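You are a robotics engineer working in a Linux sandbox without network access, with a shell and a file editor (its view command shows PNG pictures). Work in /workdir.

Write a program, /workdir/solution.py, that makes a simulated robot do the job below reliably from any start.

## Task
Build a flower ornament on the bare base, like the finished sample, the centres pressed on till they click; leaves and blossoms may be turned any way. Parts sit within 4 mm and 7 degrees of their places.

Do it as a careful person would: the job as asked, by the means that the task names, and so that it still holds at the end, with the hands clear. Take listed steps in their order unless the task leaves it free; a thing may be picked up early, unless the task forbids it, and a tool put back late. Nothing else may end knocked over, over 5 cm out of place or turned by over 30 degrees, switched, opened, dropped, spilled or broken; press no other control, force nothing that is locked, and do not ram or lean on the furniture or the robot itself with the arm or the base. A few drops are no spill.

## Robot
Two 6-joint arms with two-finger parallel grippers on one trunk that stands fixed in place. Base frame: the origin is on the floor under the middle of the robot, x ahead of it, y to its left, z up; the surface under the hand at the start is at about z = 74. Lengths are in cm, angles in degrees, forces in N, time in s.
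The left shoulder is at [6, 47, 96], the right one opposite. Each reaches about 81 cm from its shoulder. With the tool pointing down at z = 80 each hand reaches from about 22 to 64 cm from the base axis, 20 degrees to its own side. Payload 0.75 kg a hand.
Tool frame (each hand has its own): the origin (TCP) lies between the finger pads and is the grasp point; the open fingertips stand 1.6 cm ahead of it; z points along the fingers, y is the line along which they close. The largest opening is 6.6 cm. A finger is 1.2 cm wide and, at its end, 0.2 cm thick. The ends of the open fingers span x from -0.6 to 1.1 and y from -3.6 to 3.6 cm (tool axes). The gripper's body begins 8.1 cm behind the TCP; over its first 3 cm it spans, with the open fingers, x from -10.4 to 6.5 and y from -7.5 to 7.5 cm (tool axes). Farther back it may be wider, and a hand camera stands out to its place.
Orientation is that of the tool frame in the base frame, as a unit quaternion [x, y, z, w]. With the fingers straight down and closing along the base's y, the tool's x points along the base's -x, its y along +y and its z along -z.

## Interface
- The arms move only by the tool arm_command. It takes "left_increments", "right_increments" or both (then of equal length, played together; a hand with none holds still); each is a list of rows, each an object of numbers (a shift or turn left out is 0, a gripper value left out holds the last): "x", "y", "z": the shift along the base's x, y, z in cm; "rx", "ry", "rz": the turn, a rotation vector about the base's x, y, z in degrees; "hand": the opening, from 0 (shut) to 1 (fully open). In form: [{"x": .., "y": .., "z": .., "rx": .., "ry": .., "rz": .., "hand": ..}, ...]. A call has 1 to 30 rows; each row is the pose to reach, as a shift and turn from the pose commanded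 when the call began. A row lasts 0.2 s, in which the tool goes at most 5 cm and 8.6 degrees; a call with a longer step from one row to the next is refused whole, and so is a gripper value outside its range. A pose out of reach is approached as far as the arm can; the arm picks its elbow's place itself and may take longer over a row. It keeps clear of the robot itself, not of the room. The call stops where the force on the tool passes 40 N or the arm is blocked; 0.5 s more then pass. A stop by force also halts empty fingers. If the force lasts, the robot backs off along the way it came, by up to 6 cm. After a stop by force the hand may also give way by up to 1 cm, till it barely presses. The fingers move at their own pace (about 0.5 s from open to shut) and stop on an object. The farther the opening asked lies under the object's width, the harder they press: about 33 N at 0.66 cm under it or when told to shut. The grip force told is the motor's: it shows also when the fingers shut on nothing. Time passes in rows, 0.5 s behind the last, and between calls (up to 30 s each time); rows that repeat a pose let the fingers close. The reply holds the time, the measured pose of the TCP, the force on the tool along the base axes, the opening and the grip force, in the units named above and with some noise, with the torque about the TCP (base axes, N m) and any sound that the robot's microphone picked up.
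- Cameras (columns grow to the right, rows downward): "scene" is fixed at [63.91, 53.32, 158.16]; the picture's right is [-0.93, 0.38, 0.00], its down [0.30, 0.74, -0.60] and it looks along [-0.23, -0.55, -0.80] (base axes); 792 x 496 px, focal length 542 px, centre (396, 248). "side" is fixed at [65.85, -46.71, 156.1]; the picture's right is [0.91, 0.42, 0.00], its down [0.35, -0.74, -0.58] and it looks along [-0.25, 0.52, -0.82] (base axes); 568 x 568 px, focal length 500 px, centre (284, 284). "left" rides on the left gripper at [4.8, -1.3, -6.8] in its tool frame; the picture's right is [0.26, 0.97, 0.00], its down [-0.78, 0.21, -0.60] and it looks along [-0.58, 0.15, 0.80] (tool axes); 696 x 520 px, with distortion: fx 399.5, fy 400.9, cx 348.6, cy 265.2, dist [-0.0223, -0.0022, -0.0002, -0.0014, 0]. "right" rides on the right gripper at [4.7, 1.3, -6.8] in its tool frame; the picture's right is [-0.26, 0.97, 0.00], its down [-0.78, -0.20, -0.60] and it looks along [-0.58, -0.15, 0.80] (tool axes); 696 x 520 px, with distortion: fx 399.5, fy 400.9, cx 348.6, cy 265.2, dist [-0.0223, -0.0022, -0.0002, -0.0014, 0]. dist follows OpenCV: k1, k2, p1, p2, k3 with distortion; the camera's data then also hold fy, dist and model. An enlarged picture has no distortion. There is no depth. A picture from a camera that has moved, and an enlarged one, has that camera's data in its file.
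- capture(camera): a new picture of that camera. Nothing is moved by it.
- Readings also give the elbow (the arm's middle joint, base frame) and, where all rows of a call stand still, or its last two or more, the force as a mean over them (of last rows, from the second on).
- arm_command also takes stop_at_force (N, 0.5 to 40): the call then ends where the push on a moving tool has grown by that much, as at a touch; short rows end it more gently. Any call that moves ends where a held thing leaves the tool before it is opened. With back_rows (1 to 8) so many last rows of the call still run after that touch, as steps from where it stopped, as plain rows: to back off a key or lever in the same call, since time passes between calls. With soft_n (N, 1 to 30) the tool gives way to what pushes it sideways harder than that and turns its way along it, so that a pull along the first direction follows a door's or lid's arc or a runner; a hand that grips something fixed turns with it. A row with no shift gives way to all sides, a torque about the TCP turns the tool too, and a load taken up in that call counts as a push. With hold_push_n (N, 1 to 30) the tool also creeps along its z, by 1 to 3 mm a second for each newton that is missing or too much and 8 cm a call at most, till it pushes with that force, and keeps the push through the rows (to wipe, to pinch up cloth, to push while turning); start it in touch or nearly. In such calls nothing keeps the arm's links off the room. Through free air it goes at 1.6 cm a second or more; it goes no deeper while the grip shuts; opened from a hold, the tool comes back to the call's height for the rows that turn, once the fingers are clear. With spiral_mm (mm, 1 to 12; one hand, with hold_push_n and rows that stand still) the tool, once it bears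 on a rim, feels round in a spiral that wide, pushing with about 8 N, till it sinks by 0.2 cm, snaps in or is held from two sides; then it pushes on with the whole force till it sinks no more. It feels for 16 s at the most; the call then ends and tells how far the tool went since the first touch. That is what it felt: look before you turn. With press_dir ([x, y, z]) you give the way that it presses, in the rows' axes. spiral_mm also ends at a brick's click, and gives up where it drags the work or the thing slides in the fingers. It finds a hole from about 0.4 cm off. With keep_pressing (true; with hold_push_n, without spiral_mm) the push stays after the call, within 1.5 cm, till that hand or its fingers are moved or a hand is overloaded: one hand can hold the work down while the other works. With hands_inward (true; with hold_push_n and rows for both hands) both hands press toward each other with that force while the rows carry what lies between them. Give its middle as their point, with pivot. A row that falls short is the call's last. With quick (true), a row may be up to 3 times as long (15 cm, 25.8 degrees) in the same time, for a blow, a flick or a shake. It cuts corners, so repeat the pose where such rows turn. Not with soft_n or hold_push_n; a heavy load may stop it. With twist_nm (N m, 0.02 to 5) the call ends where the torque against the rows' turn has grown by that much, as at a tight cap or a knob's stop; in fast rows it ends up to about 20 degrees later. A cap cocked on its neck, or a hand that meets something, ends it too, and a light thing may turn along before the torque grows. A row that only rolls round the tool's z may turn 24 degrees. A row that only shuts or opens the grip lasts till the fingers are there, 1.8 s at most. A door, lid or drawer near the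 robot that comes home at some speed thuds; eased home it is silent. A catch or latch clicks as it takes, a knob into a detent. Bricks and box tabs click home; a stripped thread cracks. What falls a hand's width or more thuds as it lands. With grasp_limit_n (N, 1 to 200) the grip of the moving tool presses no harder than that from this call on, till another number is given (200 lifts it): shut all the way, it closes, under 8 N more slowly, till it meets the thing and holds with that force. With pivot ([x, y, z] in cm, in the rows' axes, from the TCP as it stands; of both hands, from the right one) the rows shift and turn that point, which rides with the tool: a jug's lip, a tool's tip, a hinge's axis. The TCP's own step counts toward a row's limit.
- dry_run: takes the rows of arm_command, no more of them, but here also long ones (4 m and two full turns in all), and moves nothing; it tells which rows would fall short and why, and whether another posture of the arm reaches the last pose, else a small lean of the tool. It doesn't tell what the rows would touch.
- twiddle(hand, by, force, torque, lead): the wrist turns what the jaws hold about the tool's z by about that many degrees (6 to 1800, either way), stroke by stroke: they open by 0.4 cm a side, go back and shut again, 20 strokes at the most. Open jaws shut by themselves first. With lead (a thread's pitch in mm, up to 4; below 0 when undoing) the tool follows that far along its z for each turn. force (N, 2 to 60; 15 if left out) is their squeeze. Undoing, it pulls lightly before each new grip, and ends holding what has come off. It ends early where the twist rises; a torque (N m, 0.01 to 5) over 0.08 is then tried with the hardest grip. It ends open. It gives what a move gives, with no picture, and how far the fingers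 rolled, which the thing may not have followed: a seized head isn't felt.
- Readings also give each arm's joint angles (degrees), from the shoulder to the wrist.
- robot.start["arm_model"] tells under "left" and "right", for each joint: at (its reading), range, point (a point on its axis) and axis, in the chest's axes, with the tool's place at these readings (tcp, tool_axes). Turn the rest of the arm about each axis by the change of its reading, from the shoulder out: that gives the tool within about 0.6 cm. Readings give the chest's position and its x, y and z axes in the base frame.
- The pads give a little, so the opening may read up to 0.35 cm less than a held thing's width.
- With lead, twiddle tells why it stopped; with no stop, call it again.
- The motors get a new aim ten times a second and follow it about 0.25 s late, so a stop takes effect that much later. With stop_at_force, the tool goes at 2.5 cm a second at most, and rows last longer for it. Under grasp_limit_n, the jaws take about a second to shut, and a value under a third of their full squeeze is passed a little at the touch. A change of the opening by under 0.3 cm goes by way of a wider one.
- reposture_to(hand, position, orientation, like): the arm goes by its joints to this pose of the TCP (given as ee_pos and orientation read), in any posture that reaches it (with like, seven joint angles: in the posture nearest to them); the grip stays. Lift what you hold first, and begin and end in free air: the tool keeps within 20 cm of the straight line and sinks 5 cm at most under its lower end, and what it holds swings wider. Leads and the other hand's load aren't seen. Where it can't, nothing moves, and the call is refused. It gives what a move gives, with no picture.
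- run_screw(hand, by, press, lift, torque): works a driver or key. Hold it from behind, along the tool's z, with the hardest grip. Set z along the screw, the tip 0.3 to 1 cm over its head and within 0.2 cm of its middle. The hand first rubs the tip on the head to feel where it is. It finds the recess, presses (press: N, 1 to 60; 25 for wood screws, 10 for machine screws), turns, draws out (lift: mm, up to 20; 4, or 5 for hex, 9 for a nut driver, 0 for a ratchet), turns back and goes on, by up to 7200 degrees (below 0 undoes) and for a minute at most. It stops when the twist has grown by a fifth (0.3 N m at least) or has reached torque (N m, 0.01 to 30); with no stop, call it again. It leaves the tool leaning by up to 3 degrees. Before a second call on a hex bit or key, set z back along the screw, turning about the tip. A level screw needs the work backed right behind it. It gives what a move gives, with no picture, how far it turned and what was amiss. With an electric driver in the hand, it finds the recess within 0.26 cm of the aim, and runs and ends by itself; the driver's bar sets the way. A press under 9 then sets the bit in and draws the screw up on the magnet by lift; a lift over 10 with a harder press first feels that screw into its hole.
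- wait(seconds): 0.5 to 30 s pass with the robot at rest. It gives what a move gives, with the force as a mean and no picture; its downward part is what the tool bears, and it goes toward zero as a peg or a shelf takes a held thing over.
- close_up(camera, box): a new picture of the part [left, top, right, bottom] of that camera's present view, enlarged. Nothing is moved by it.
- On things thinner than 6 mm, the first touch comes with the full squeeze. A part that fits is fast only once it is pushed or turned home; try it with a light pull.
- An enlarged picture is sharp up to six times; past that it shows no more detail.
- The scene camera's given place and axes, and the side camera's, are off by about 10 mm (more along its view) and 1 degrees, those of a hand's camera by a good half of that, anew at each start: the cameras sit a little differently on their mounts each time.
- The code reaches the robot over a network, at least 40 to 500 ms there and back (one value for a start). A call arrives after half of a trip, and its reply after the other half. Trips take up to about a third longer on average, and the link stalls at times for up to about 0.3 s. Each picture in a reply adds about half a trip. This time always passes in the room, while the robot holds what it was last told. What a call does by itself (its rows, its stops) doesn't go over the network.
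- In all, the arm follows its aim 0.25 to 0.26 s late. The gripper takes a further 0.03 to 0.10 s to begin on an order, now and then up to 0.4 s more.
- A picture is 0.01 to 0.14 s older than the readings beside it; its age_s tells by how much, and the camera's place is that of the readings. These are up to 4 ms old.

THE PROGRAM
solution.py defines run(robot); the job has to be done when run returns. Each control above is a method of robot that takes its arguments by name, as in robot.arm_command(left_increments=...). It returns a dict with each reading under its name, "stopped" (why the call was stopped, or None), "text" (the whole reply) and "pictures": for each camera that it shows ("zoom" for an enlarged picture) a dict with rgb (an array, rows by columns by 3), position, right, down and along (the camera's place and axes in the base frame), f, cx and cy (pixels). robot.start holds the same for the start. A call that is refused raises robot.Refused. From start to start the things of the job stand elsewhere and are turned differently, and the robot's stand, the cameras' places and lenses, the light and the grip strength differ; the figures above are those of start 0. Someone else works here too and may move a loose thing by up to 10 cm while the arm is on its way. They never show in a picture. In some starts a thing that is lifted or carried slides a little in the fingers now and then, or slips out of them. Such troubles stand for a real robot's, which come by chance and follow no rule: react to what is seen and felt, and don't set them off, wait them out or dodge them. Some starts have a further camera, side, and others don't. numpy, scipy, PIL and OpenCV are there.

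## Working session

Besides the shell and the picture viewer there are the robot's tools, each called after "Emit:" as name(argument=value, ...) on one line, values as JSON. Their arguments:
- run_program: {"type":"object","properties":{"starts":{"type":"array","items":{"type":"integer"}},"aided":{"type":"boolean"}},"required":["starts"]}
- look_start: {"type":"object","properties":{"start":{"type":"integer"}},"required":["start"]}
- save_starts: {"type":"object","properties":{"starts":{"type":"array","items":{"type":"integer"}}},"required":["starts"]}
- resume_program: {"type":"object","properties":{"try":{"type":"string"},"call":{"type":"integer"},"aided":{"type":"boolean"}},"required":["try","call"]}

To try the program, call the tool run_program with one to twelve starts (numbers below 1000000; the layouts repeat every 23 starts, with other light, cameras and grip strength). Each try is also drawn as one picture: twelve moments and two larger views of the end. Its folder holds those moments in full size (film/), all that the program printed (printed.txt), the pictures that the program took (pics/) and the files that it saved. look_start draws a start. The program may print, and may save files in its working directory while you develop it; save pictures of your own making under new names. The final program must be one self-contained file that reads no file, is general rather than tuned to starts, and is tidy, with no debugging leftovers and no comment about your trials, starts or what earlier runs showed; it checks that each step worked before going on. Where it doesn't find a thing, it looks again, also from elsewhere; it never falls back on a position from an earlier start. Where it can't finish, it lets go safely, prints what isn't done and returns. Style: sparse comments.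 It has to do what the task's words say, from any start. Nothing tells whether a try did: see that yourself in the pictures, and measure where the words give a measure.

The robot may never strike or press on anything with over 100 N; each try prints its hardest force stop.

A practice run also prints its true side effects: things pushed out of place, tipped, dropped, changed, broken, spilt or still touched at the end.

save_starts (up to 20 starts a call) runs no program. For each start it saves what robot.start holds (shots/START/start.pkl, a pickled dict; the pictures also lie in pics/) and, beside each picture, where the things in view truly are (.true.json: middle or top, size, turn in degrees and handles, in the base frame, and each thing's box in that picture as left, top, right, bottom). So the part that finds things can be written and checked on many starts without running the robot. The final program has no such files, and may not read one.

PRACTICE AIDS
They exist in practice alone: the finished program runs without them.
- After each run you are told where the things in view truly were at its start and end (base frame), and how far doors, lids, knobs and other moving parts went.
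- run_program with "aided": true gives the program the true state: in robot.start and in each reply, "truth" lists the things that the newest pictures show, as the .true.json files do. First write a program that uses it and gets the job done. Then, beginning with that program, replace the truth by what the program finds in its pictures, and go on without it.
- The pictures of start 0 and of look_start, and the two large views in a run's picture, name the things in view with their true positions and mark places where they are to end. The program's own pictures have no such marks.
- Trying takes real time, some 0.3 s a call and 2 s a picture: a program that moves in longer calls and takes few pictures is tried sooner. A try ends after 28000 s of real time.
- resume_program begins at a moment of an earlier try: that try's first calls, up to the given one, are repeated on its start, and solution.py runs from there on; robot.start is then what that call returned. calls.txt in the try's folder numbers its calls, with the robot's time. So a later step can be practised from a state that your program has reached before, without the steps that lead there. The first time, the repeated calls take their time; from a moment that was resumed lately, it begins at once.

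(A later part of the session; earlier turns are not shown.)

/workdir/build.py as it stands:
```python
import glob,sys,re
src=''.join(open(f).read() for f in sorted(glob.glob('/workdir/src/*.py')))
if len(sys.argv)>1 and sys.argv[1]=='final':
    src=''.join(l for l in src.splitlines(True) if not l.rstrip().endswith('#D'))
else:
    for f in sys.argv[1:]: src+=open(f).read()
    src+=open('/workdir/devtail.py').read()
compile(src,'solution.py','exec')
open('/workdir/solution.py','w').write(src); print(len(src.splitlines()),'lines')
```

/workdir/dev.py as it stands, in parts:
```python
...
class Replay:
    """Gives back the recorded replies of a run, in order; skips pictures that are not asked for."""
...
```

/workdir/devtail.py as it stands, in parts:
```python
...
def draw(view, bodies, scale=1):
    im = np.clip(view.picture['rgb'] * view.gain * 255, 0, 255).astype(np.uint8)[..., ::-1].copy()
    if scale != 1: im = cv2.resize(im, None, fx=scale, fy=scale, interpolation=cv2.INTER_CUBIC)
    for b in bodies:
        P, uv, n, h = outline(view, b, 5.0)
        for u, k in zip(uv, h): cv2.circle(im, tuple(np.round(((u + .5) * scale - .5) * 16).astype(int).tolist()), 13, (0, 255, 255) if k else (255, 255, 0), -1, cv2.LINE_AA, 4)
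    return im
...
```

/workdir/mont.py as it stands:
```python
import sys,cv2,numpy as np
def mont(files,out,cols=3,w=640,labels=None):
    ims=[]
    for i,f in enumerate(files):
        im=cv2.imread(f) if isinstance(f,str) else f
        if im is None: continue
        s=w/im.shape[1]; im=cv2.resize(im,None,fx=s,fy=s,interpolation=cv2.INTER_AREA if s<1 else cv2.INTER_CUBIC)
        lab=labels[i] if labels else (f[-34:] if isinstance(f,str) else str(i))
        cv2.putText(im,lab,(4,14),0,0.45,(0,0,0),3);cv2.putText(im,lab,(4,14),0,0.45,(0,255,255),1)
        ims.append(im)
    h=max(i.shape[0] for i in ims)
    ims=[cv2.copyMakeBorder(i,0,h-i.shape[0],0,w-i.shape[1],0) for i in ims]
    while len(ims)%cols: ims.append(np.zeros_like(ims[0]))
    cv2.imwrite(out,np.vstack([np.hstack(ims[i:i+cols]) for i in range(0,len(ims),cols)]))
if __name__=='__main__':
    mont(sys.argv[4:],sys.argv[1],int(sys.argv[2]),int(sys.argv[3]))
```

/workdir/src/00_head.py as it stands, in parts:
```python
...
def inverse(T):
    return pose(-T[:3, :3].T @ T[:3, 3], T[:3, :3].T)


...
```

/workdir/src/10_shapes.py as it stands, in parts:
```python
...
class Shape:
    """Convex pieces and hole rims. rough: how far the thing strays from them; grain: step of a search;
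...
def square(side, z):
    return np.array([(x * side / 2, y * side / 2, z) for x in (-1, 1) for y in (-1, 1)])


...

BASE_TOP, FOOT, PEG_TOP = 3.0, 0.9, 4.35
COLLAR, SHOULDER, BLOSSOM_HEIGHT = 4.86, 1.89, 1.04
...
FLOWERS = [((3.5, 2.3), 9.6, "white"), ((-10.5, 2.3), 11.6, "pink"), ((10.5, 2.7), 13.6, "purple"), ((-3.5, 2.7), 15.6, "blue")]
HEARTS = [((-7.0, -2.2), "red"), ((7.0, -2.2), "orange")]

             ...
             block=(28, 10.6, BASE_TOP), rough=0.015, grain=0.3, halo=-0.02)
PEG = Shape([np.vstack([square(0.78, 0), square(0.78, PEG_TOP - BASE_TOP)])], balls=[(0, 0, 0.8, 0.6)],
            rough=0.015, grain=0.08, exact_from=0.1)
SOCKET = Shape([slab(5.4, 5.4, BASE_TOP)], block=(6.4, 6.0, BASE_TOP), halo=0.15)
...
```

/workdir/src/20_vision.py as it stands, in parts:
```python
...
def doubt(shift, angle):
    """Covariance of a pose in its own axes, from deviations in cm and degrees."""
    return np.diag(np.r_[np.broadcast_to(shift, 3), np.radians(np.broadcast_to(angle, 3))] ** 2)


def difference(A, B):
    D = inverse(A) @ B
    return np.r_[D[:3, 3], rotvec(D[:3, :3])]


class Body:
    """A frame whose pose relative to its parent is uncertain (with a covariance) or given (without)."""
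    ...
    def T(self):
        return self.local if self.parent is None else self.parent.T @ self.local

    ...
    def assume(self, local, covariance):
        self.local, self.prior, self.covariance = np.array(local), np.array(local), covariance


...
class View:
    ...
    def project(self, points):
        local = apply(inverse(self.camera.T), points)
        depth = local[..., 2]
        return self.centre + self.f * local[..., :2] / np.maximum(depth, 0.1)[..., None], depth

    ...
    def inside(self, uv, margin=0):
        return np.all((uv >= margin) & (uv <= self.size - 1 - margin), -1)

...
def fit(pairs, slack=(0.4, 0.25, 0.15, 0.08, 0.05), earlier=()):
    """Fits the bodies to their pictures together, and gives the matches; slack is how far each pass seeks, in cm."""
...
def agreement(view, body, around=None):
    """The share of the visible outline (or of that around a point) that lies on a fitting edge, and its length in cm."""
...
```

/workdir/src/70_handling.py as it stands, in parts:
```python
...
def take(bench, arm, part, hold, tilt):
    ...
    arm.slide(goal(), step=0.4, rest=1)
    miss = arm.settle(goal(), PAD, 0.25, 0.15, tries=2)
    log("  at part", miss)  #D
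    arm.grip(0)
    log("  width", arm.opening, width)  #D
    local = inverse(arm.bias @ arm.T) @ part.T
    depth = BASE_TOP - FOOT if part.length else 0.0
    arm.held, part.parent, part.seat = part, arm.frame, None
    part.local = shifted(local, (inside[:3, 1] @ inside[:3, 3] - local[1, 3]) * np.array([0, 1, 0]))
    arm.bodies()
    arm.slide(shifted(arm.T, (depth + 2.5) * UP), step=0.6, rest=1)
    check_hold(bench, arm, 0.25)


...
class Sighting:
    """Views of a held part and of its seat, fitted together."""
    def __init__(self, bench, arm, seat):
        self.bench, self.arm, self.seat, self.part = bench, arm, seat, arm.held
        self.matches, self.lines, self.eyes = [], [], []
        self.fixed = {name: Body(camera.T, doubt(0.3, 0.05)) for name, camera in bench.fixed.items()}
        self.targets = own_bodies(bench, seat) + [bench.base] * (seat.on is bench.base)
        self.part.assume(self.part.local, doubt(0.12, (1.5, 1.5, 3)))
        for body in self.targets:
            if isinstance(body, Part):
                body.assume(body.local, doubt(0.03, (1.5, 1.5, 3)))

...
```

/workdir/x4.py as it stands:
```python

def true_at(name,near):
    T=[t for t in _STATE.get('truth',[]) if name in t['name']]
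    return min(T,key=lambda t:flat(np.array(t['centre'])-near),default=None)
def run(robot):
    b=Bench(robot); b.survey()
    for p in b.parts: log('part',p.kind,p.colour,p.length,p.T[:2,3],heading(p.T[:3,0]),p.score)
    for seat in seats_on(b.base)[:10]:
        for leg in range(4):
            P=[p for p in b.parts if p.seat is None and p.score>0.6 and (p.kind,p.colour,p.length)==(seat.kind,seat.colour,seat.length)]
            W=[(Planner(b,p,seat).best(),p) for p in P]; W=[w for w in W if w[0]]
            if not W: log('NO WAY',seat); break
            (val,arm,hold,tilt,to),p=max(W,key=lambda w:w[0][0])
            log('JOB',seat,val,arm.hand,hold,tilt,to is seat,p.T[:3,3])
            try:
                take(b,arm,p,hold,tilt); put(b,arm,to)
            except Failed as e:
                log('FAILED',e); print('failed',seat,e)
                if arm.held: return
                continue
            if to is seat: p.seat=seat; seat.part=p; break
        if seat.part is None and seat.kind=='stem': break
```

```bash
cd /workdir && for s in 0 3; do sed -n '/JOB/,$p' runs/015_start$s/log.txt; done; python3 mont.py v/m.png 4 500 runs/015_start3/dbg/*.jpg
```

```text
[45 70] JOB the red heart -1.26 right (138, -0.39, -0.0) 37 True [ 64.93 -21.16  73.97]
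[47 82]   locate heart [ 64.88 -21.51  73.96] -100.51 1.00 15.01 anchor [-0.13  0.02 -0.13]
[49 86]   locate heart [ 64.88 -21.51  73.96] -100.51 0.00 15.01 anchor [-0.13  0.02 -0.13]
[49 86] FAILED the red heart is not where it was
[49 86] NO WAY the red heart
[49 86] JOB the orange heart -0.56 right (138, -0.39, -0.0) 26 True [29.57  5.29 74.  ]
[51 93]   locate heart [29.4   5.14 73.99] -145.58 0.99 15.70 anchor [-0.06  0.02 -0.09]
[53 96]   locate heart [29.39  5.14 73.99] -145.70 1.00 15.68 anchor [-0.07  0.02 -0.11]
[55 101]   at part [ 0.    0.04 -0.02]
[56 102]   width 3.55 3.67
[58 105]   hold 3.55 [-0.69 -0.66  0.15  0.68  1.82  0.98] 0.98 13.09
[60 109]   hold 3.55 [ 0.03 -0.07  0.03 -0.89  0.29  0.75] 0.96 13.06
[61 109]   sight right [ 0.95 13.04  0.04  2.33  1.   29.57] [12.4   0.09  0.  ] False off [0.21 0.16 2.89] hand [ 0.01 -0.02  0.01 -0.18  0.02  0.17] lean [0. 0.]
[63 114]   sight left [ 0.99  9.76  0.12  3.49  1.   22.76] [9.67 0.43 0.  ] False off [-0.1   0.23  2.83] hand [ 0.    0.01 -0.    0.13 -0.23 -0.15] lean [0. 0.]
[65 117]   sight left [ 1.   10.26  0.13  3.46  1.   22.56] [10.23  0.45  0.38] False off [-0.09  0.23  2.81] hand [ 0.    0.01 -0.    0.15 -0.24 -0.16] lean [0. 0.]
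[66 117]   sight left [ 1.   10.25  0.11  3.46  1.   22.6 ] [10.22  0.37  0.  ] False off [-0.1   0.22  2.8 ] hand [ 0.    0.01 -0.    0.16 -0.24 -0.11] lean [0. 0.]
[66 117] FAILED the part could not be seen well against its seat
[66 117] cpu 22.92
[58 64] JOB the red heart -2.32 right (138, -0.39, -0.0) 42 True [ 44.49 -25.48  73.96]
[60 82]   locate heart [ 44.47 -25.43  73.96] -80.47 1.00 14.74 anchor [-0.06 -0.   -0.07]
[62 85]   locate heart [ 44.45 -25.46  73.96] -80.62 0.98 15.04 anchor [-0.05 -0.   -0.06]
[63 88]   at part [-0.13 -0.11  0.03]
[64 89]   width 3.54 3.67
[66 92]   hold 3.54 [-0.69 -0.54  0.06 -0.22  0.37  1.5 ] 0.99 12.12
[68 97]   hold 3.50 [-0.04 -0.   -0.03 -1.46 -0.89  1.84] 0.90 11.43
[69 97]   sight right [ 0.89 11.43  0.26  3.5   0.99 16.92] [10.22  0.92  0.  ] False off [-0.21 -0.27  3.01] hand [-0.   -0.   -0.   -0.1  -0.03  0.06] lean [0. 0.]
[71 102]   sight left [ 1.    5.57  0.02  3.53  0.98 24.77] [5.57 0.06 0.  ] False off [-0.48 -0.17  2.99] hand [-0.01  0.01 -0.    0.01 -0.09 -0.15] lean [0. 0.]
[72 102]   sight left [ 0.99  5.6   0.02  3.55  0.98 25.38] [5.55 0.06 0.  ] False off [-0.47 -0.16  2.98] hand [-0.01  0.01 -0.    0.01 -0.08 -0.14] lean [0. 0.]
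[73 102]   sight left [ 0.98  5.6   0.02  3.55  0.97 25.47] [5.49 0.06 0.  ] False off [-0.47 -0.16  2.98] hand [-0.01  0.01 -0.    0.   -0.08 -0.14] lean [0. 0.]
[73 102] FAILED the part could not be seen well against its seat
[73 102] cpu 24.03
```

View /workdir/v/m.png

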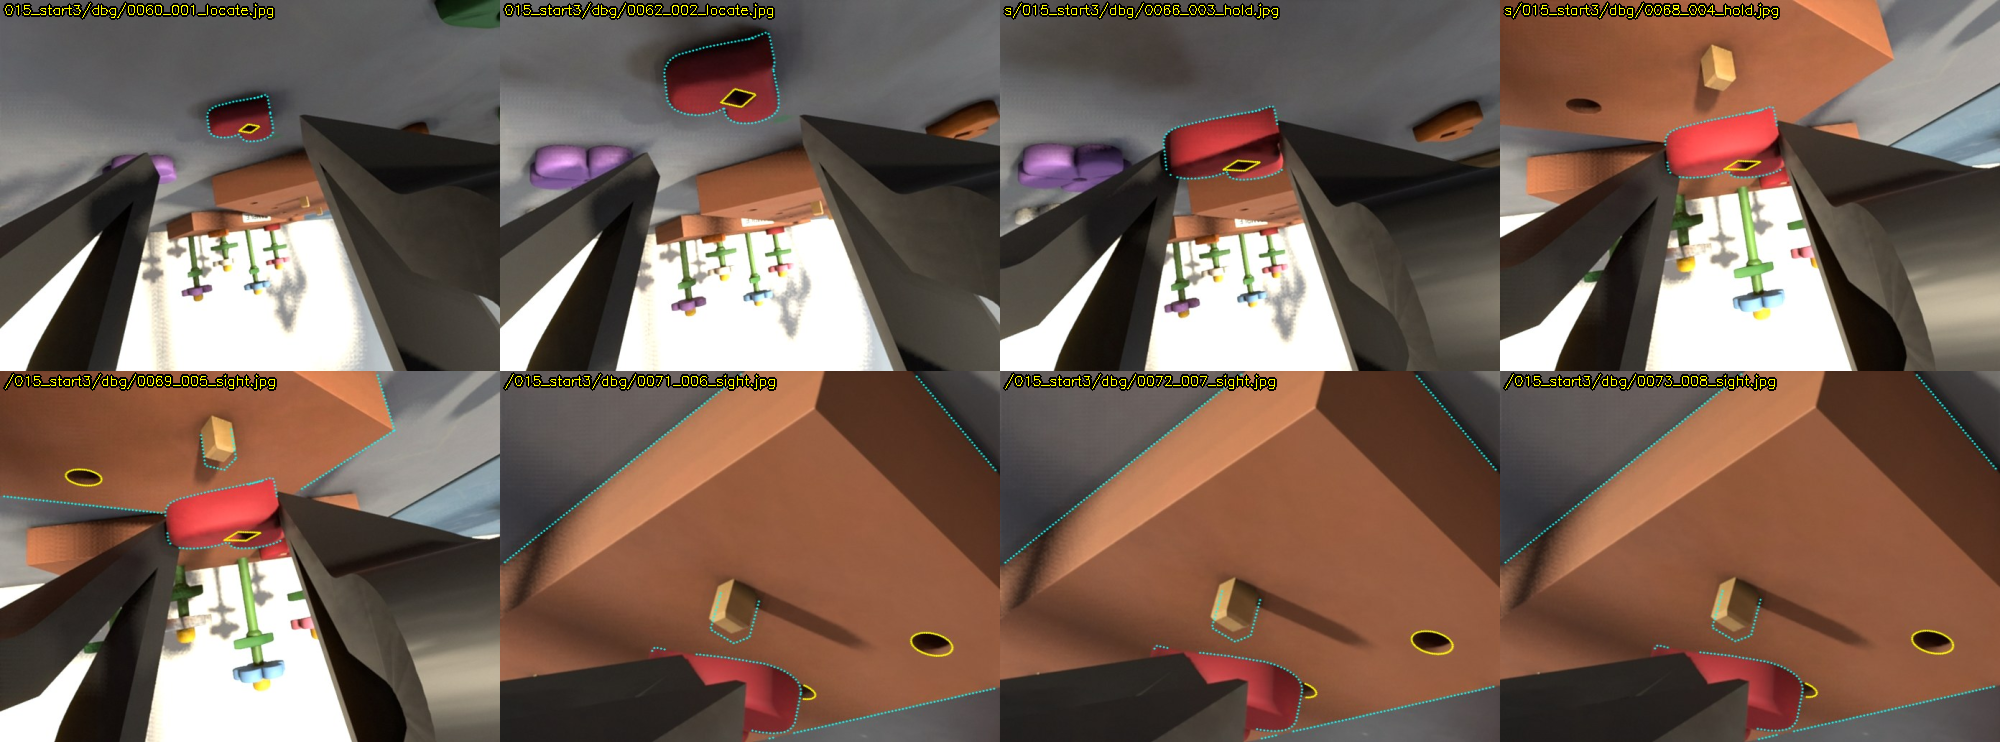

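```bash
cd /workdir && cat > t10.py <<'E'
from dev import *
exec(open('x4.py').read())
show=lambda *a:None; _log=log; log=lambda *a:None
keep=[]
_look=Sighting.look
def look(self,eye):
    n=len(keep); old=self.bench.look
    def spy(*a): v=old(*a); keep.append((v,self)); return v
    self.bench.look=spy; r=_look(self,eye); self.bench.look=old; return r
Sighting.look=look
for s in (0,3):
    keep.clear(); run(Replay('runs/015_start%d'%s))
    S=keep[0][1]; V=[k[0] for k in keep[:2]]; peg=S.targets[0]
    fit([(v,S.bench.base) for v in V],(.8,.5,.3,.15,.08,.05,.03))
    for side in (0.74,0.78,0.8):
        sh=Shape([np.vstack([square(side,0),square(side,1.35)])],rough=.012,exact_from=0.3)
        P=Body(peg.local,doubt(.2,(.1,.1,2)),S.bench.base,sh,'wood')
        for v in V: v.blockers=[b for b in v.blockers if b is not peg]
        fit([(v,P) for v in V],(.3,.2,.1,.05,.03)); print(s,side,difference(peg.local,P.local)*[10,10,10,57,57,57],[agreement(v,P) for v in V])
    for i,v in enumerate(V):
        u=v.project(P.T[:3,3])[0].astype(int); im=draw(v,[P],4)[max(0,4*u[1]-200):4*u[1]+300,4*u[0]-250:4*u[0]+250]; cv2.imwrite('v/p%d%d.png'%(s,i),im)
E
python3 t10.py; python3 mont.py v/m.png 4 450 v/p00.png v/p01.png v/p30.png v/p31.png
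```

```text
[5 6] slab scene [52.72 -1.64 74.47] -90.32 0.72 86.71 0.00
[6 6] slab scene [83.04 -8.08 74.97] -120.87 0.68 92.36 0.83
[7 6] slab side [51.54  0.16 73.13] -90.21 0.99 79.35 0.00
[8 6] slab side [81.89 -6.18 73.18] -120.69 0.73 92.04 0.85
[9 6] slab side [42.93  9.96 71.48] -3.56 0.10 86.21 0.00
[11 13]   register 0.91 86.84
[11 13]   left [0.09]
[13 16]   register 0.96 53.76
[13 16]   left [0.74 0.37]
[15 19]   register 0.79 56.98
[15 19]   left [1.12 0.88 0.69]
[17 21]   register 0.76 68.36
[17 21]   fingers 1.00
[17 21]   left [1.59 1.6  0.96 1.38 1.65]
[19 25]   register 0.97 80.72
[19 25]   left [0.87 1.8  1.32 2.38 2.59 1.61]
[21 29]   register 1.00 90.39
[21 29]   left [1.24 2.43 1.67 2.06 2.61 4.44 2.05]
[23 31]   register 1.00 82.27
[23 31]   left [2.07 2.93 1.93 2.19 2.52 3.16 2.2  2.29]
[25 35]   register 1.00 95.65
[25 35]   fingers 1.00
[25 35]   left [2.14 2.94 1.95 2.51 2.31 3.27 2.44 3.09 2.42]
[25 35] fix [ 0.32 -0.21 -0.   -3.04  0.47  1.1   0.03  0.    0.48  0.2 ] [ 0.59  0.14 -0.98] [ 0.35 -0.43  0.4 ]
[28 43]   register 0.95 78.50
[28 43]   left [2.12 2.93 1.95 2.51 2.32 3.31 2.47 3.07 0.48 2.41]
[30 46]   register 0.98 94.87
[30 46]   left [2.12 2.93 1.95 2.5  2.32 3.31 2.46 3.08 0.55 0.34 2.41]
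[32 48]   register 1.00 64.97
[32 48]   left [2.16 2.85 1.95 2.61 2.31 3.32 2.44 3.01 2.08 3.26 2.44 2.51]
[34 51]   register 0.97 86.21
[34 51]   fingers 1.00
[34 51]   left [2.24 2.64 1.98 2.87 2.31 3.38 2.41 2.86 5.5  4.58 2.21 1.35 2.84 1.68]
[36 56]   register 0.96 79.56
[36 56]   left [2.29 2.52 2.01 3.03 2.32 3.42 2.39 2.78 5.14 4.35 2.4  1.76 2.09 3.08 2.22]
[38 59]   register 0.93 44.15
[38 59]   left [2.29 2.53 2.01 3.02 2.32 3.41 2.39 2.78 4.98 4.2  2.66 1.83 1.83 3.47 3.06 2.62]
[40 62]   register 0.98 71.19
[40 62]   left [2.35 2.4  2.05 3.18 2.34 3.45 2.37 2.71 4.9  4.25 2.57 2.   1.55 3.28 2.68 3.35 3.13]
[42 65]   register 0.90 41.59
[42 65]   fingers 1.00
[42 65]   left [2.35 2.39 2.06 3.2  2.34 3.45 2.37 2.7  4.65 4.22 2.95 2.08 1.46 3.35 2.99 5.99 3.4  3.15]
[42 65] fix [ 0.87  0.02  0.05 -0.78 -1.97 -1.73  0.01  0.    0.06 -0.03] [-0.06 -0.2  -1.02] [-0.84  0.17 -0.  ]
[44 70]   register 0.88 87.15
[45 70]   register 0.98 88.22
[45 70]   stem [40.75 20.25 74.  ] 9.60 [40.69 20.31] 0.81 4
[45 70]   stem [40.75 20.25 74.  ] 11.60 [40.66 20.31] 0.29 4
[45 70]   stem [40.75 20.25 74.  ] 13.60 [40.78 20.06] 0.29 4
[45 70]   stem [40.75 20.25 74.  ] 15.60 [40.79 20.05] 0.22 4
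[45 70]   stem [35.25 21.25 74.  ] 9.60 [35.29 21.11] 0.45 4
[45 70]   stem [35.25 21.25 74.  ] 11.60 [35.31 21.03] 0.95 4
[45 70]   stem [35.25 21.25 74.  ] 13.60 [35.35 21.08] 0.44 4
[45 70]   stem [35.25 21.25 74.  ] 15.60 [35.36 21.1 ] 0.43 4
[45 70]   stem [46.  19.5 74. ] 9.60 [46.13 19.36] 0.42 4
[45 70]   stem [46.  19.5 74. ] 11.60 [46.05 19.44] 0.50 4
[45 70]   stem [46.  19.5 74. ] 13.60 [46.12 19.38] 0.50 4
[45 70]   stem [46.  19.5 74. ] 15.60 [45.98 19.48] 0.82 4
[45 70]   stem [51.25 18.5  74.  ] 9.60 [51.49 18.54] 0.44 4
[45 70]   stem [51.25 18.5  74.  ] 11.60 [51.62 18.49] 0.53 4
[45 70]   stem [51.25 18.5  74.  ] 13.60 [51.34 18.56] 0.84 4
[45 70]   stem [51.25 18.5  74.  ] 15.60 [51.37 18.56] 0.47 4
[45 70]   spot blossom white [ 55.81 -44.49] 19.30 6.70 0.32
[45 70]   spot blossom white [ 77.14 -37.38] 13.06 5.86 0.21
[45 70]   spot blossom pink [45.72 30.05] -4.18 13.21 0.93
[45 70]   spot blossom pink [ 66.13 -20.74] -41.59 7.00 0.23
[45 70]   spot blossom blue [38.72  0.31] 15.17 11.03 0.76
[45 70]   spot heart red [ 64.93 -21.16] -100.22 7.00 0.81
[45 70]   spot heart red [ 51.76 -40.91] 61.10 7.03 0.42
[45 70]   spot heart red [ 50.67 -35.85] -172.09 7.38 0.31
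[45 70]   spot heart red [ 53.04 -38.38] 46.28 7.16 0.36
[45 70]   spot heart red [ 50.81 -39.96] -73.49 7.28 0.24
[45 70]   spot heart orange [29.57  5.29] -145.75 13.32 0.99
[45 70]   spot heart orange [ 72.22 -34.31] 134.88 6.09 0.47
[45 70]   spot heart orange [ 72.69 -36.82] -56.62 5.98 0.47
[45 70]   spot heart orange [ 77.17 -42.29] -11.67 5.65 0.30
[45 70]   spot heart orange [ 71.96 -34.04] 137.62 6.19 0.46
[45 70]   spot heart orange [ 76.19 -40.98] -98.70 5.80 0.28
[45 70]   spot leaf green [ 54.62 -21.27] 12.13 7.74 0.83
[45 70]   spot leaf green [40.05  7.18] 2.53 11.51 1.00
[45 70]   spot centre yellow [36.15 11.2 ] 6.42 12.77 1.00
[45 70]   spot centre yellow [60.52 -7.32] -7.22 7.97 0.86
[45 70]   spot centre yellow [ 58.98 -37.06] -3.80 6.80 0.00
[45 70]   spot centre yellow [ 59.03 -41.9 ] 3.59 6.62 0.00
[45 70]   spot centre yellow [ 58.41 -31.35] 2.42 6.98 0.46
[45 70]   spot centre yellow [28.   16.09] 0.35 15.39 0.25
[45 70]   spot blossom white [ 76.9  -36.71] -1.35 5.53 0.11
[45 70]   spot blossom white [ 62.49 -41.75] 7.77 5.83 0.10
[45 70]   spot blossom white [ 69.78 -37.18] 7.31 5.80 0.26
[45 70]   spot blossom blue [38.78  0.13] 15.20 10.10 0.86
[45 70]   spot leaf green [62.74 10.94] 6.62 8.76 0.90
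[45 70]   spot leaf green [64.67 18.29] -80.16 9.26 0.92
[45 70]   spot centre yellow [60.09 19.36] 5.26 9.83 0.95
[45 70]   spot centre yellow [ 58.88 -31.73] 0.11 6.39 0.42
[45 70]   spot centre yellow [ 59.03 -37.57] 0.20 6.17 0.00
[45 70]   spot blossom white [ 63.02 -40.91] -15.36 4.97 0.18
[45 70]   spot blossom white [ 55.62 -45.07] -25.55 5.12 0.13
[45 70]   spot blossom white [ 70.42 -42.06] -5.84 4.71 0.24
[45 70]   spot centre yellow [ 58.65 -31.63] -1.67 5.60 0.09
[45 70]   spot centre yellow [ 59.1  -37.43] 0.00 5.36 0.00
[45 70]   spot centre yellow [ 59.06 -42.34] -0.82 5.12 0.00
[45 70]   spot blossom white [ 40.04 -16.5 ] 25.15 7.03 0.46
[45 70]   spot blossom white [60.91 15.77] -21.75 9.20 0.17
[45 70]   spot blossom purple [ 28.73 -20.81] -21.81 7.65 0.85
[45 70]   spot blossom purple [ 28.76 -20.4 ] -21.61 8.02 0.86
[45 70]   spot blossom white [ 40.01 -16.04] 25.76 7.94 0.55
[45 70]   spot blossom white [ 61.81 -40.56] 26.05 4.88 0.28
[45 70]   spot blossom white [42.67  4.12] 24.03 10.50 0.00
[45 70]   spot centre yellow [ 58.65 -41.77] -0.08 4.99 0.00
[45 70]   spot blossom white [ 76.88 -37.37] -21.65 5.46 0.22
[45 70]   spot blossom white [ 54.53 -44.47] -26.20 7.33 0.23
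[45 70]   spot blossom white [ 60.48 -41.3 ] -3.60 6.62 0.14
[45 70]   spot centre yellow [ 58.48 -42.13] 5.69 7.02 0.00
[45 70]   spot centre yellow [ 48.15 -44.96] 0.51 8.38 0.41
[45 70]   spot centre yellow [ 51.45 -44.93] 0.71 7.89 0.31
[45 70]   spot centre yellow [ 47.07 -45.7 ] -0.04 8.58 0.29
[45 70]   spot blossom white [ 44.93 -40.86] -10.92 7.31 0.37
[45 70]   spot blossom white [ 39.93 -16.1 ] 24.41 9.23 0.58
[45 70]   spot blossom white [60.   15.23] -24.09 7.67 0.00
[45 70]   spot centre yellow [ 48.46 -44.96] 0.92 6.77 0.49
[45 70]   spot centre yellow [ 51.87 -46.01] -0.53 6.57 0.39
[45 70]   spot centre yellow [ 52.07 -45.96] -0.11 6.38 0.51
[45 70]   spot blossom white [60.86 14.97] -0.02 8.84 0.00
[45 70]   spot blossom white [ 39.87 -16.04] 25.27 11.08 0.83
[45 70]   spot blossom white [ 76.81 -36.61] 1.83 5.65 0.22
[45 70]   spot centre yellow [ 49.99 -44.73] -0.31 7.91 0.31
[45 70]   spot centre yellow [ 47.95 -45.52] -0.70 8.11 0.34
[45 70]   spot centre yellow [ 57.94 -32.34] 0.45 10.16 0.44
[45 70]   spot centre yellow [28.2  37.43] -0.07 8.63 0.00
[45 70]   spot centre yellow [27.95 15.68] 13.31 8.91 0.91
[47 82]   locate heart [ 64.88 -21.51  73.96] -100.51 1.00 15.01 anchor [-0.13  0.02 -0.13]
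[49 86]   locate heart [ 64.88 -21.51  73.96] -100.51 0.00 15.01 anchor [-0.13  0.02 -0.13]
failed the red heart the red heart is not where it was
[51 93]   locate heart [29.4   5.14 73.99] -145.58 0.99 15.70 anchor [-0.06  0.02 -0.09]
[53 96]   locate heart [29.39  5.14 73.99] -145.70 1.00 15.68 anchor [-0.07  0.02 -0.11]
[55 101]   at part [ 0.    0.04 -0.02]
[56 102]   width 3.55 3.67
[58 105]   hold 3.55 [-0.69 -0.66  0.15  0.68  1.82  0.98] 0.98 13.09
[60 109]   hold 3.55 [ 0.03 -0.07  0.03 -0.89  0.29  0.75] 0.96 13.06
[61 109]   sight right [ 0.95 13.04  0.04  2.33  1.   29.57] [12.4   0.09  0.  ] False off [0.21 0.16 2.89] hand [ 0.01 -0.02  0.01 -0.18  0.02  0.17] lean [0. 0.]
[63 114]   sight left [ 0.99  9.76  0.12  3.49  1.   22.76] [9.67 0.43 0.  ] False off [-0.1   0.23  2.83] hand [ 0.    0.01 -0.    0.13 -0.23 -0.15] lean [0. 0.]
[65 117]   sight left [ 1.   10.26  0.13  3.46  1.   22.56] [10.23  0.45  0.38] False off [-0.09  0.23  2.81] hand [ 0.    0.01 -0.    0.15 -0.24 -0.16] lean [0. 0.]
[66 117]   sight left [ 1.   10.25  0.11  3.46  1.   22.6 ] [10.22  0.37  0.  ] False off [-0.1   0.22  2.8 ] hand [ 0.    0.01 -0.    0.16 -0.24 -0.11] lean [0. 0.]
failed the orange heart the part could not be seen well against its seat
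0 0.74 [-0.04 -1.14 -1.28  0.    0.   -1.39] [(0.772217153227002, 2.758505484524625), (0.9971029720632032, 3.002801542804902)]
0 0.78 [ 0.1  -1.07 -1.53  0.    0.   -0.76] [(0.9456435228313878, 2.9499081236630094), (0.9682133335041112, 3.0833236013667302)]
0 0.8 [ 0.16 -0.94 -1.8   0.    0.   -0.06] [(0.9509254356758888, 2.8803184287513703), (0.9918286930450975, 3.0922790011922974)]
[5 6] slab scene [56.78 -3.96 75.04] -113.65 0.97 63.22 0.00
[6 6] slab scene [76.7   4.7  75.19] -83.10 0.69 79.62 0.71
[7 6] slab scene [45.69 36.17 73.51] -1.90 0.10 86.25 0.07
[8 6] slab side [55.86 -5.19 73.54] -114.02 0.96 90.90 0.00
[9 6] slab side [75.77  3.45 73.59] -83.47 0.72 89.83 0.80
[10 6] slab side [64.54 -5.77 74.89] 8.90 0.14 64.86 0.04
[12 12]   register 0.90 67.82
[12 12]   left [0.34]
[14 15]   register 0.91 58.95
[14 15]   left [1.24 0.61]
[16 18]   register 0.84 71.68
[16 18]   left [1.35 1.   0.95]
[18 20]   register 0.83 70.33
[18 20]   fingers 1.00
[18 20]   left [2.42 1.18 3.17 5.02 2.07]
[20 24]   register 0.88 88.59
[20 24]   left [2.86 1.38 2.71 6.21 2.43 1.9 ]
[22 27]   register 0.93 72.83
[22 27]   left [2.6  1.91 2.56 7.06 2.38 2.33 1.86]
[24 29]   register 0.94 76.10
[24 29]   left [2.38 2.73 2.8  7.33 2.12 2.16 2.01 1.82]
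[26 32]   register 0.94 82.73
[26 32]   fingers 1.00
[26 32]   left [2.53 3.51 2.78 7.65 1.93 2.04 2.04 2.2  1.7 ]
[26 32] fix [ 0.19 -0.1   0.26 -0.48  2.47 -0.94  0.   -0.01  0.05  0.07] [ 0.09 -0.19 -1.2 ] [ 0.01  0.02 -0.06]
[29 40]   register 0.92 80.18
[29 40]   left [2.54 3.52 2.79 7.62 1.95 2.05 2.06 2.22 0.18 1.7 ]
[31 42]   register 0.84 82.49
[31 42]   left [2.57 3.51 2.76 7.7  1.89 2.04 2.05 2.22 0.88 1.41 1.69]
[33 45]   register 0.93 66.10
[33 45]   left [2.57 3.51 2.75 7.72 1.88 2.04 2.05 2.21 0.91 2.34 0.84 1.69]
[35 48]   register 0.92 72.07
[35 48]   fingers 1.00
[35 48]   left [2.62 3.5  2.7  7.86 1.81 2.04 2.06 2.2  0.73 2.25 1.21 1.15 1.69 1.08]
[37 52]   register 0.88 62.93
[37 52]   left [2.67 3.5  2.66 7.98 1.75 2.04 2.08 2.19 0.56 2.31 1.24 1.07 0.9  1.7  1.12]
[39 55]   register 0.92 61.62
[39 55]   left [2.8  3.52 2.58 8.29 1.62 2.05 2.17 2.18 0.85 2.34 1.74 1.   0.58 4.32 1.73 1.56]
[41 57]   register 0.97 37.36
[41 57]   left [2.78 3.52 2.59 8.25 1.63 2.05 2.15 2.18 0.71 2.83 1.29 1.31 0.83 4.91 3.79 1.72 1.32]
[43 60]   register 0.88 64.35
[43 60]   fingers 1.00
[43 60]   left [2.77 3.52 2.59 8.22 1.64 2.04 2.14 2.18 0.65 2.86 1.35 1.27 0.8  4.87 3.96 0.92 1.72 1.7 ]
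[43 60] fix [ 0.38 -0.1   0.52  1.44 -1.98 -0.68 -0.01 -0.    0.04 -0.06] [ 0.81 -0.01  0.26] [-0.18  0.03 -0.37]
[45 64]   register 0.97 81.83
[46 64]   register 0.96 90.85
[46 64]   stem [30.25 14.25 74.  ] 9.60 [30.33 14.25] 0.68 4
[46 64]   stem [30.25 14.25 74.  ] 11.60 [30.27 14.17] 0.95 4
[46 64]   stem [30.25 14.25 74.  ] 13.60 [30.14 14.66] 0.66 4
[46 64]   stem [30.25 14.25 74.  ] 15.60 [30.26 14.34] 0.47 4
[46 64]   stem [35.75 14.25 74.  ] 9.60 [35.66 14.19] 0.87 4
[46 64]   stem [35.75 14.25 74.  ] 11.60 [35.69 14.06] 0.37 4
[46 64]   stem [35.75 14.25 74.  ] 13.60 [35.66 14.21] 0.34 4
[46 64]   stem [35.75 14.25 74.  ] 15.60 [35.67 14.26] 0.31 4
[46 64]   stem [46.5  14.25 74.  ] 9.60 [46.58 14.24] 0.44 4
[46 64]   stem [46.5  14.25 74.  ] 11.60 [46.64 14.22] 0.52 4
[46 64]   stem [46.5  14.25 74.  ] 13.60 [46.47 14.26] 0.87 4
[46 64]   stem [46.5  14.25 74.  ] 15.60 [46.47 14.25] 0.44 4
[46 64]   stem [41.25 14.25 74.  ] 9.60 [41.18 14.33] 0.54 4
[46 64]   stem [41.25 14.25 74.  ] 11.60 [41.17 14.31] 0.54 4
[46 64]   stem [41.25 14.25 74.  ] 13.60 [41.24 14.28] 0.64 4
[46 64]   stem [41.25 14.25 74.  ] 15.60 [41.1  14.31] 0.97 4
[46 64]   stem [30.  17.5 74. ] 9.60 [29.93 17.02] 0.71 3
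[46 64]   stem [30.  17.5 74. ] 11.60 [29.84 17.73] 0.38 3
[46 64]   stem [30.  17.5 74. ] 13.60 [29.86 17.44] 0.32 3
[46 64]   stem [30.  17.5 74. ] 15.60 [29.89 17.28] 0.30 3
[46 64]   spot blossom white [ 74.72 -23.93] -24.10 6.09 0.00
[46 64]   spot blossom pink [ 43.68 -25.53] -27.81 9.17 0.45
[46 64]   spot blossom purple [ 55.09 -26.63] 20.26 7.82 0.47
[46 64]   spot heart red [ 44.53 -25.32] -81.70 9.17 0.77
[46 64]   spot heart orange [39.95 -8.71] 73.12 11.94 1.00
[46 64]   spot centre yellow [54.14 18.42] -1.42 11.73 1.00
[46 64]   spot centre yellow [54.54 23.91] -7.65 12.32 1.00
[46 64]   spot blossom white [ 49.98 -28.  ] -12.37 7.31 0.00
[46 64]   spot blossom white [ 51.3  -23.96] 0.04 7.49 0.00
[46 64]   spot blossom white [ 71.18 -25.4 ] 14.03 6.08 0.12
[46 64]   spot blossom pink [ 43.63 -25.66] -27.36 8.00 0.51
[46 64]   spot heart red [ 44.49 -25.48] -80.75 7.94 0.86
[46 64]   spot blossom white [68.04 -6.87] -29.27 7.98 0.15
[46 64]   spot blossom white [ 56.84 -38.26] -14.70 5.45 0.38
[46 64]   spot blossom purple [ 54.91 -25.89] 20.08 6.42 0.75
[46 64]   spot blossom blue [22.62  0.59] 17.18 12.14 0.82
[46 64]   spot leaf green [ 26.95 -14.32] -17.84 8.58 0.78
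[46 64]   spot leaf green [ 32.69 -22.29] -40.05 7.36 0.77
[46 64]   spot leaf green [32.19 -3.29] -71.88 10.36 0.97
[46 64]   spot centre yellow [ 53.28 -36.68] 0.08 5.66 0.00
[46 64]   spot centre yellow [ 52.79 -40.18] -0.09 5.38 0.00
[46 64]   spot centre yellow [ 53.55 -45.79] -0.36 5.12 0.00
[46 64]   spot blossom white [ 68.03 -24.94] -23.38 5.40 0.51
[46 64]   spot blossom white [ 50.38 -25.9 ] -2.38 6.24 0.12
[46 64]   spot leaf green [ 32.64 -22.77] -39.90 8.03 0.83
[46 64]   spot blossom white [ 67.98 -24.65] -32.82 6.36 0.36
[46 64]   spot blossom white [ 57.  -38.5] -12.00 6.60 0.00
[46 64]   spot blossom purple [ 55.15 -26.31] 19.80 7.55 0.79
[46 64]   spot centre yellow [ 53.66 -41.9 ] -5.89 6.86 0.00
[46 64]   spot centre yellow [ 53.65 -37.08] 1.05 7.12 0.00
[46 64]   spot centre yellow [ 53.73 -46.5 ] 1.27 6.63 0.00
[46 64]   spot blossom white [ 68.02 -24.86] -26.17 6.51 0.72
[46 64]   spot blossom white [61.27 16.46] 12.07 8.63 0.00
[46 64]   spot centre yellow [41.79 20.88] 5.74 13.82 0.97
[46 64]   spot blossom white [ 66.92 -34.31] 23.77 6.93 0.00
[46 64]   spot blossom white [ 53.12 -20.44] 12.04 9.22 0.00
[46 64]   spot blossom white [51.81  9.53] 12.10 11.71 0.00
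[46 64]   spot blossom purple [ 55.12 -26.66] 20.42 9.52 0.57
[46 64]   spot blossom white [39.89 23.75] -10.16 8.90 0.24
[46 64]   spot blossom pink [25.01 22.76] -0.91 11.46 0.66
[46 64]   spot blossom pink [26.97 24.01] 12.62 11.21 0.27
[46 64]   spot leaf green [34.2  22.24] 64.48 9.97 0.95
[46 64]   spot blossom white [ 68.11 -24.78] -25.79 7.80 0.84
[46 64]   spot blossom white [45.47 19.58] 23.65 10.48 0.00
[46 64]   spot centre yellow [ 53.52 -42.  ] 9.55 9.40 0.52
[46 64]   spot centre yellow [ 53.68 -37.56] 7.04 9.43 0.04
[46 64]   spot blossom purple [ 55.06 -26.67] 20.65 11.60 0.97
[46 64]   spot centre yellow [ 53.33 -37.57] -1.30 12.62 0.00
[46 64]   spot centre yellow [54.33 23.32] -5.71 8.41 0.88
[46 64]   spot centre yellow [44.69 12.23] -0.17 10.96 0.00
[46 64]   spot blossom pink [25.1  22.34] -0.56 8.53 0.87
[46 64]   spot centre yellow [19.3   9.81] 0.50 11.83 0.44
[46 64]   spot centre yellow [54.34 23.26] -0.50 6.75 0.81
[47 64]   spot leaf green [ 26.98 -15.06] -19.88 16.62 1.00
[50 64]   spot centre yellow [ 53.64 -37.94] 0.50 19.40 0.37
[53 64]   spot centre yellow [ 53.61 -42.41] -7.53 10.10 0.33
[56 64]   spot centre yellow [ 53.45 -42.17] 6.95 11.05 0.53
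[60 82]   locate heart [ 44.47 -25.43  73.96] -80.47 1.00 14.74 anchor [-0.06 -0.   -0.07]
[62 85]   locate heart [ 44.45 -25.46  73.96] -80.62 0.98 15.04 anchor [-0.05 -0.   -0.06]
[63 88]   at part [-0.13 -0.11  0.03]
[64 89]   width 3.54 3.67
[66 92]   hold 3.54 [-0.69 -0.54  0.06 -0.22  0.37  1.5 ] 0.99 12.12
[68 97]   hold 3.50 [-0.04 -0.   -0.03 -1.46 -0.89  1.84] 0.90 11.43
[69 97]   sight right [ 0.89 11.43  0.26  3.5   0.99 16.92] [10.22  0.92  0.  ] False off [-0.21 -0.27  3.01] hand [-0.   -0.   -0.   -0.1  -0.03  0.06] lean [0. 0.]
[71 102]   sight left [ 1.    5.57  0.02  3.53  0.98 24.77] [5.57 0.06 0.  ] False off [-0.48 -0.17  2.99] hand [-0.01  0.01 -0.    0.01 -0.09 -0.15] lean [0. 0.]
[72 102]   sight left [ 0.99  5.6   0.02  3.55  0.98 25.38] [5.55 0.06 0.  ] False off [-0.47 -0.16  2.98] hand [-0.01  0.01 -0.    0.01 -0.08 -0.14] lean [0. 0.]
[73 102]   sight left [ 0.98  5.6   0.02  3.55  0.97 25.47] [5.49 0.06 0.  ] False off [-0.47 -0.16  2.98] hand [-0.01  0.01 -0.    0.   -0.08 -0.14] lean [0. 0.]
failed the red heart the part could not be seen well against its seat
3 0.74 [ 0.43 -1.56 -0.52  0.    0.   -0.76] [(1.0, 3.103793635303587), (0.6668796999262222, 3.134855933956429)]
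3 0.78 [-0.08 -0.9  -1.06  0.    0.   -0.7 ] [(1.0, 3.2034247237448845), (0.9938825509557687, 3.197134152594067)]
3 0.8 [-0.06 -0.5  -1.46  0.    0.   -0.07] [(1.0, 3.252623640586441), (0.9935497466368166, 3.213056308536227)]
```

View /workdir/v/m.png

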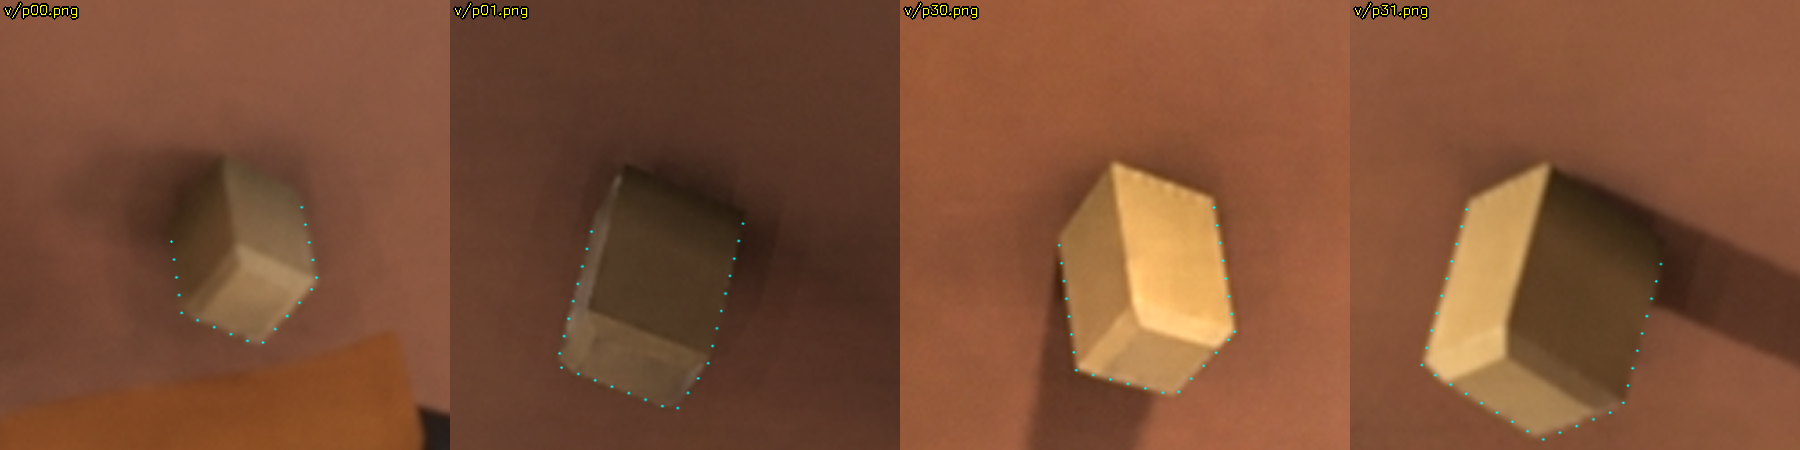

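```bash
cd /workdir && python3 - <<'E'
s=open('t10.py').read()
s=s.replace("show=lambda *a:None; _log=log; log=lambda *a:None","_LOG=open('/dev/null','w'); import dev; dev._LOG=_LOG; dev.show=show=lambda *a:None")
i=s.index("    for side in"); s=s[:i]+'''    for side,top in ((0.78,1.25),(0.78,1.3),(0.76,1.28),(0.8,1.28)):
        sh=Shape([np.vstack([square(side,0),square(side,top-.09),square(side-.18,top)])],rough=.012)
        P=Body(peg.local,doubt(.2,(.1,.1,2)),S.bench.base,sh,'wood')
        for v in V: v.blockers=[b for b in v.blockers if b is not peg]
        fit([(v,P) for v in V],(.3,.2,.1,.05,.03)); print(s,side,top,difference(peg.local,P.local)*[10,10,10,57,57,57],np.array([agreement(v,P) for v in V]).ravel())
'''
open('t10.py','w').write(s)
E
python3 t10.py | tail -12
```

```text
failed the red heart the red heart is not where it was
failed the orange heart the part could not be seen well against its seat
0 0.78 1.25 [ 0.02 -0.96 -0.73 -0.   -0.   -0.78] [0.95 2.88 0.99 3.15]
0 0.78 1.3 [ 0.05 -1.01 -0.94 -0.   -0.   -0.71] [0.94 2.96 0.98 3.22]
0 0.76 1.28 [-0.04 -1.06 -0.66 -0.    0.   -1.33] [0.91 2.95 1.   3.21]
0 0.8 1.28 [ 0.1  -0.88 -1.11  0.   -0.   -0.07] [0.95 2.89 0.99 3.23]
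failed the red heart the part could not be seen well against its seat
3 0.78 1.25 [-0.08 -0.68 -0.3   0.    0.   -0.92] [0.96 3.37 0.95 3.39]
3 0.78 1.3 [-0.13 -0.89 -0.39  0.    0.   -0.72] [0.93 3.42 0.93 3.44]
3 0.76 1.28 [ 0.09 -1.19 -0.    0.   -0.   -1.07] [0.68 4.67 0.71 4.66]
3 0.8 1.28 [-0.06 -0.49 -0.71  0.    0.   -0.04] [0.98 3.32 0.98 3.34]
```

```bash
cd /workdir && cat > ed.py <<'E'
def sub(f,a,b):
    f='/workdir/src/'+[x for x in sorted(__import__('os').listdir('/workdir/src')) if x.startswith(f)][0] if f[0].isdigit() else f
    s=open(f).read(); assert s.count(a)==1,(f,a,s.count(a)); open(f,'w').write(s.replace(a,b))
def between(f,a,b,new):
    f='/workdir/src/'+[x for x in sorted(__import__('os').listdir('/workdir/src')) if x.startswith(f)][0]
    s=open(f).read(); i=s.index(a); j=s.index(b,i) if b else len(s); open(f,'w').write(s[:i]+new+s[j:])
E
python3 - <<'E'
from ed import *
sub('10','3.0, 0.9, 4.35','3.0, 0.9, 4.2')
sub('10','[((-7.0, -2.2), "red"), ((7.0, -2.2), "orange")]','[((-7.0, -2.27), "red"), ((7.0, -2.27), "orange")]')
sub('10','''np.vstack([square(0.78, 0), square(0.78, PEG_TOP - BASE_TOP)])], balls=[(0, 0, 0.8, 0.6)],
            rough=0.015, grain=0.08, exact_from=0.1)''','''np.vstack([square(0.8, 0), square(0.8, 1.11), square(0.62, PEG_TOP - BASE_TOP)])], balls=[(0, 0, 0.7, 0.6)],
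            rough=0.012, grain=0.08, exact_from=0.1)''')
sub('70','''(inside[:3, 1] @ inside[:3, 3] - local[1, 3]) * np.array([0, 1, 0]))''','''[0, inverse(inside)[1, 3] - local[1, 3], 0])''')
sub('70','''            if isinstance(body, Part):
                body.assume(body.local, doubt(0.03, (1.5, 1.5, 3)))''','''            if body is not bench.base:
                body.assume(body.local, doubt(0.04, (1.5, 1.5, 3) if isinstance(body, Part) else 0.1))''')
E
cat >> dev.py <<'E'
def quiet():
    global _LOG,show
    _LOG=open('/dev/null','w'); show=lambda *a:None
E
python3 build.py x4.py
```

```text
2009 lines
```

Emit:
run_program(starts=[3,12], aided=true)

```text
start 3: the program ran to its end; ended at 147 s after 108 calls; force stops 0; side effects: fl red is still touched; picture: runs/016_start3/film.png
truly, at the start (base frame, cm): bare clay base middle [56.2, -5.1, 76.2], turned -114.0 degrees; short stem middle [30.8, 13.9, 80.7], turned -91.0 degrees; clay leaf pair middle [34.9, 22.0, 74.5], turned 63.0 degrees; pink clay blossom middle [25.7, 22.8, 74.5], turned 70.0 degrees; tallest stem middle [41.6, 13.7, 82.7], turned -91.0 degrees; clay leaf pair middle [27.0, -15.1, 74.5], turned -21.0 degrees; blue clay blossom middle [23.0, 0.1, 74.5], turned 16.0 degrees; shortest stem middle [36.2, 13.8, 79.7], turned -91.0 degrees; clay leaf pair middle [32.4, -4.0, 74.5], turned 108.0 degrees; white clay blossom middle [68.3, -25.9, 74.5], turned -27.0 degrees; tall stem middle [47.0, 13.6, 81.7], turned -91.0 degrees; clay leaf pair middle [32.6, -23.2, 74.5], turned -40.0 degrees; purple clay blossom middle [54.9, -27.4, 74.5], turned 164.0 degrees; red heart bead middle [44.3, -25.9, 74.6], turned -82.0 degrees; orange heart bead middle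 [40.3, -9.3, 74.6], turned 73.0 degrees; flower centre middle [19.7, 10.0, 74.7], turned -83.0 degrees
truly, at the end (base frame, cm): bare clay base middle [56.2, -5.1, 76.2], turned -114.0 degrees; short stem middle [30.8, 13.9, 80.7], turned -91.0 degrees; clay leaf pair middle [34.9, 22.0, 74.5], turned 63.0 degrees; pink clay blossom middle [25.7, 22.8, 74.5], turned 70.0 degrees; tallest stem middle [41.6, 13.7, 82.7], turned -91.0 degrees; clay leaf pair middle [27.0, -15.1, 74.5], turned -21.0 degrees; blue clay blossom middle [23.0, 0.1, 74.5], turned 16.0 degrees; shortest stem middle [36.2, 13.8, 79.7], turned -91.0 degrees; clay leaf pair middle [32.4, -4.0, 74.5], turned 108.0 degrees; white clay blossom middle [68.3, -25.9, 74.5], turned -27.0 degrees; tall stem middle [47.0, 13.6, 81.7], turned -91.0 degrees; clay leaf pair middle [32.6, -23.2, 74.5], turned -40.0 degrees; purple clay blossom middle [54.9, -27.4, 74.5], turned 164.0 degrees; red heart bead middle [57.0, 2.3, 79.0], turned -110.0 degrees; orange heart bead middle [40.3, -9.3, 74.6], turned 73.0 degrees; flower centre middle [19.7, 10.0, 74.7], turned -83.0 degrees
failed the red heart the part did not go on

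start 12: the program ran to its end; ended at 468 s after 276 calls; force stops 0; side effects: fl stem0 is still touched; picture: runs/016_start12/film.png
truly, at the start (base frame, cm): bare clay base middle [45.5, 4.2, 76.2], turned 96.0 degrees; short stem middle [31.2, 24.5, 80.7], turned -79.0 degrees; clay leaf pair middle [54.7, 23.5, 74.5], turned 4.0 degrees; pink clay blossom middle [21.7, 16.3, 74.5], turned -114.0 degrees; tallest stem middle [41.8, 26.5, 82.7], turned -79.0 degrees; clay leaf pair middle [28.4, -8.2, 74.5], turned -90.0 degrees; blue clay blossom middle [20.6, 5.6, 74.5], turned -64.0 degrees; shortest stem middle [36.5, 25.5, 79.7], turned -79.0 degrees; clay leaf pair middle [61.9, -12.6, 74.5], turned 69.0 degrees; white clay blossom middle [53.0, -16.4, 74.5], turned -35.0 degrees; tall stem middle [47.1, 27.6, 81.7], turned -79.0 degrees; clay leaf pair middle [30.4, 1.3, 74.5], turned 116.0 degrees; purple clay blossom middle [32.2, -18.3, 74.5], turned 7.0 degrees; red heart bead middle [52.9, -23.8, 74.6], turned -179.0 degrees; orange heart bead middle [43.4, -18.5, 74.6], turned -49.0 degrees; flower centre middle [53.2, 31.6, 74.7], turned -84.0 degrees
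truly, at the end (base frame, cm): bare clay base middle [45.5, 4.2, 76.2], turned 96.0 degrees; short stem middle [44.2, -6.4, 84.3], turned 105.0 degrees; clay leaf pair middle [54.7, 23.5, 74.5], turned 4.0 degrees; pink clay blossom middle [21.7, 16.3, 74.5], turned -114.0 degrees; tallest stem middle [41.7, 26.5, 82.7], turned -79.0 degrees; clay leaf pair middle [42.8, 7.5, 80.2], turned -76.0 degrees; blue clay blossom middle [20.6, 5.6, 74.5], turned -64.0 degrees; shortest stem middle [42.8, 7.5, 79.8], turned -139.0 degrees; clay leaf pair middle [61.9, -12.6, 74.5], turned 69.0 degrees; white clay blossom middle [42.8, 7.3, 83.2], turned -88.0 degrees; tall stem middle [47.0, 27.6, 81.7], turned -79.0 degrees; clay leaf pair middle [30.4, 1.3, 74.5], turned 116.0 degrees; purple clay blossom middle [32.2, -18.3, 74.5], turned 7.0 degrees; red heart bead middle [48.7, -2.4, 77.8], turned 96.0 degrees; orange heart bead middle [47.2, 11.4, 77.8], turned 96.0 degrees; flower centre middle [53.2, 31.6, 74.7], turned -84.0 degrees
failed the stem of the 11.6 cm stem the part could not be seen well against its seat
```

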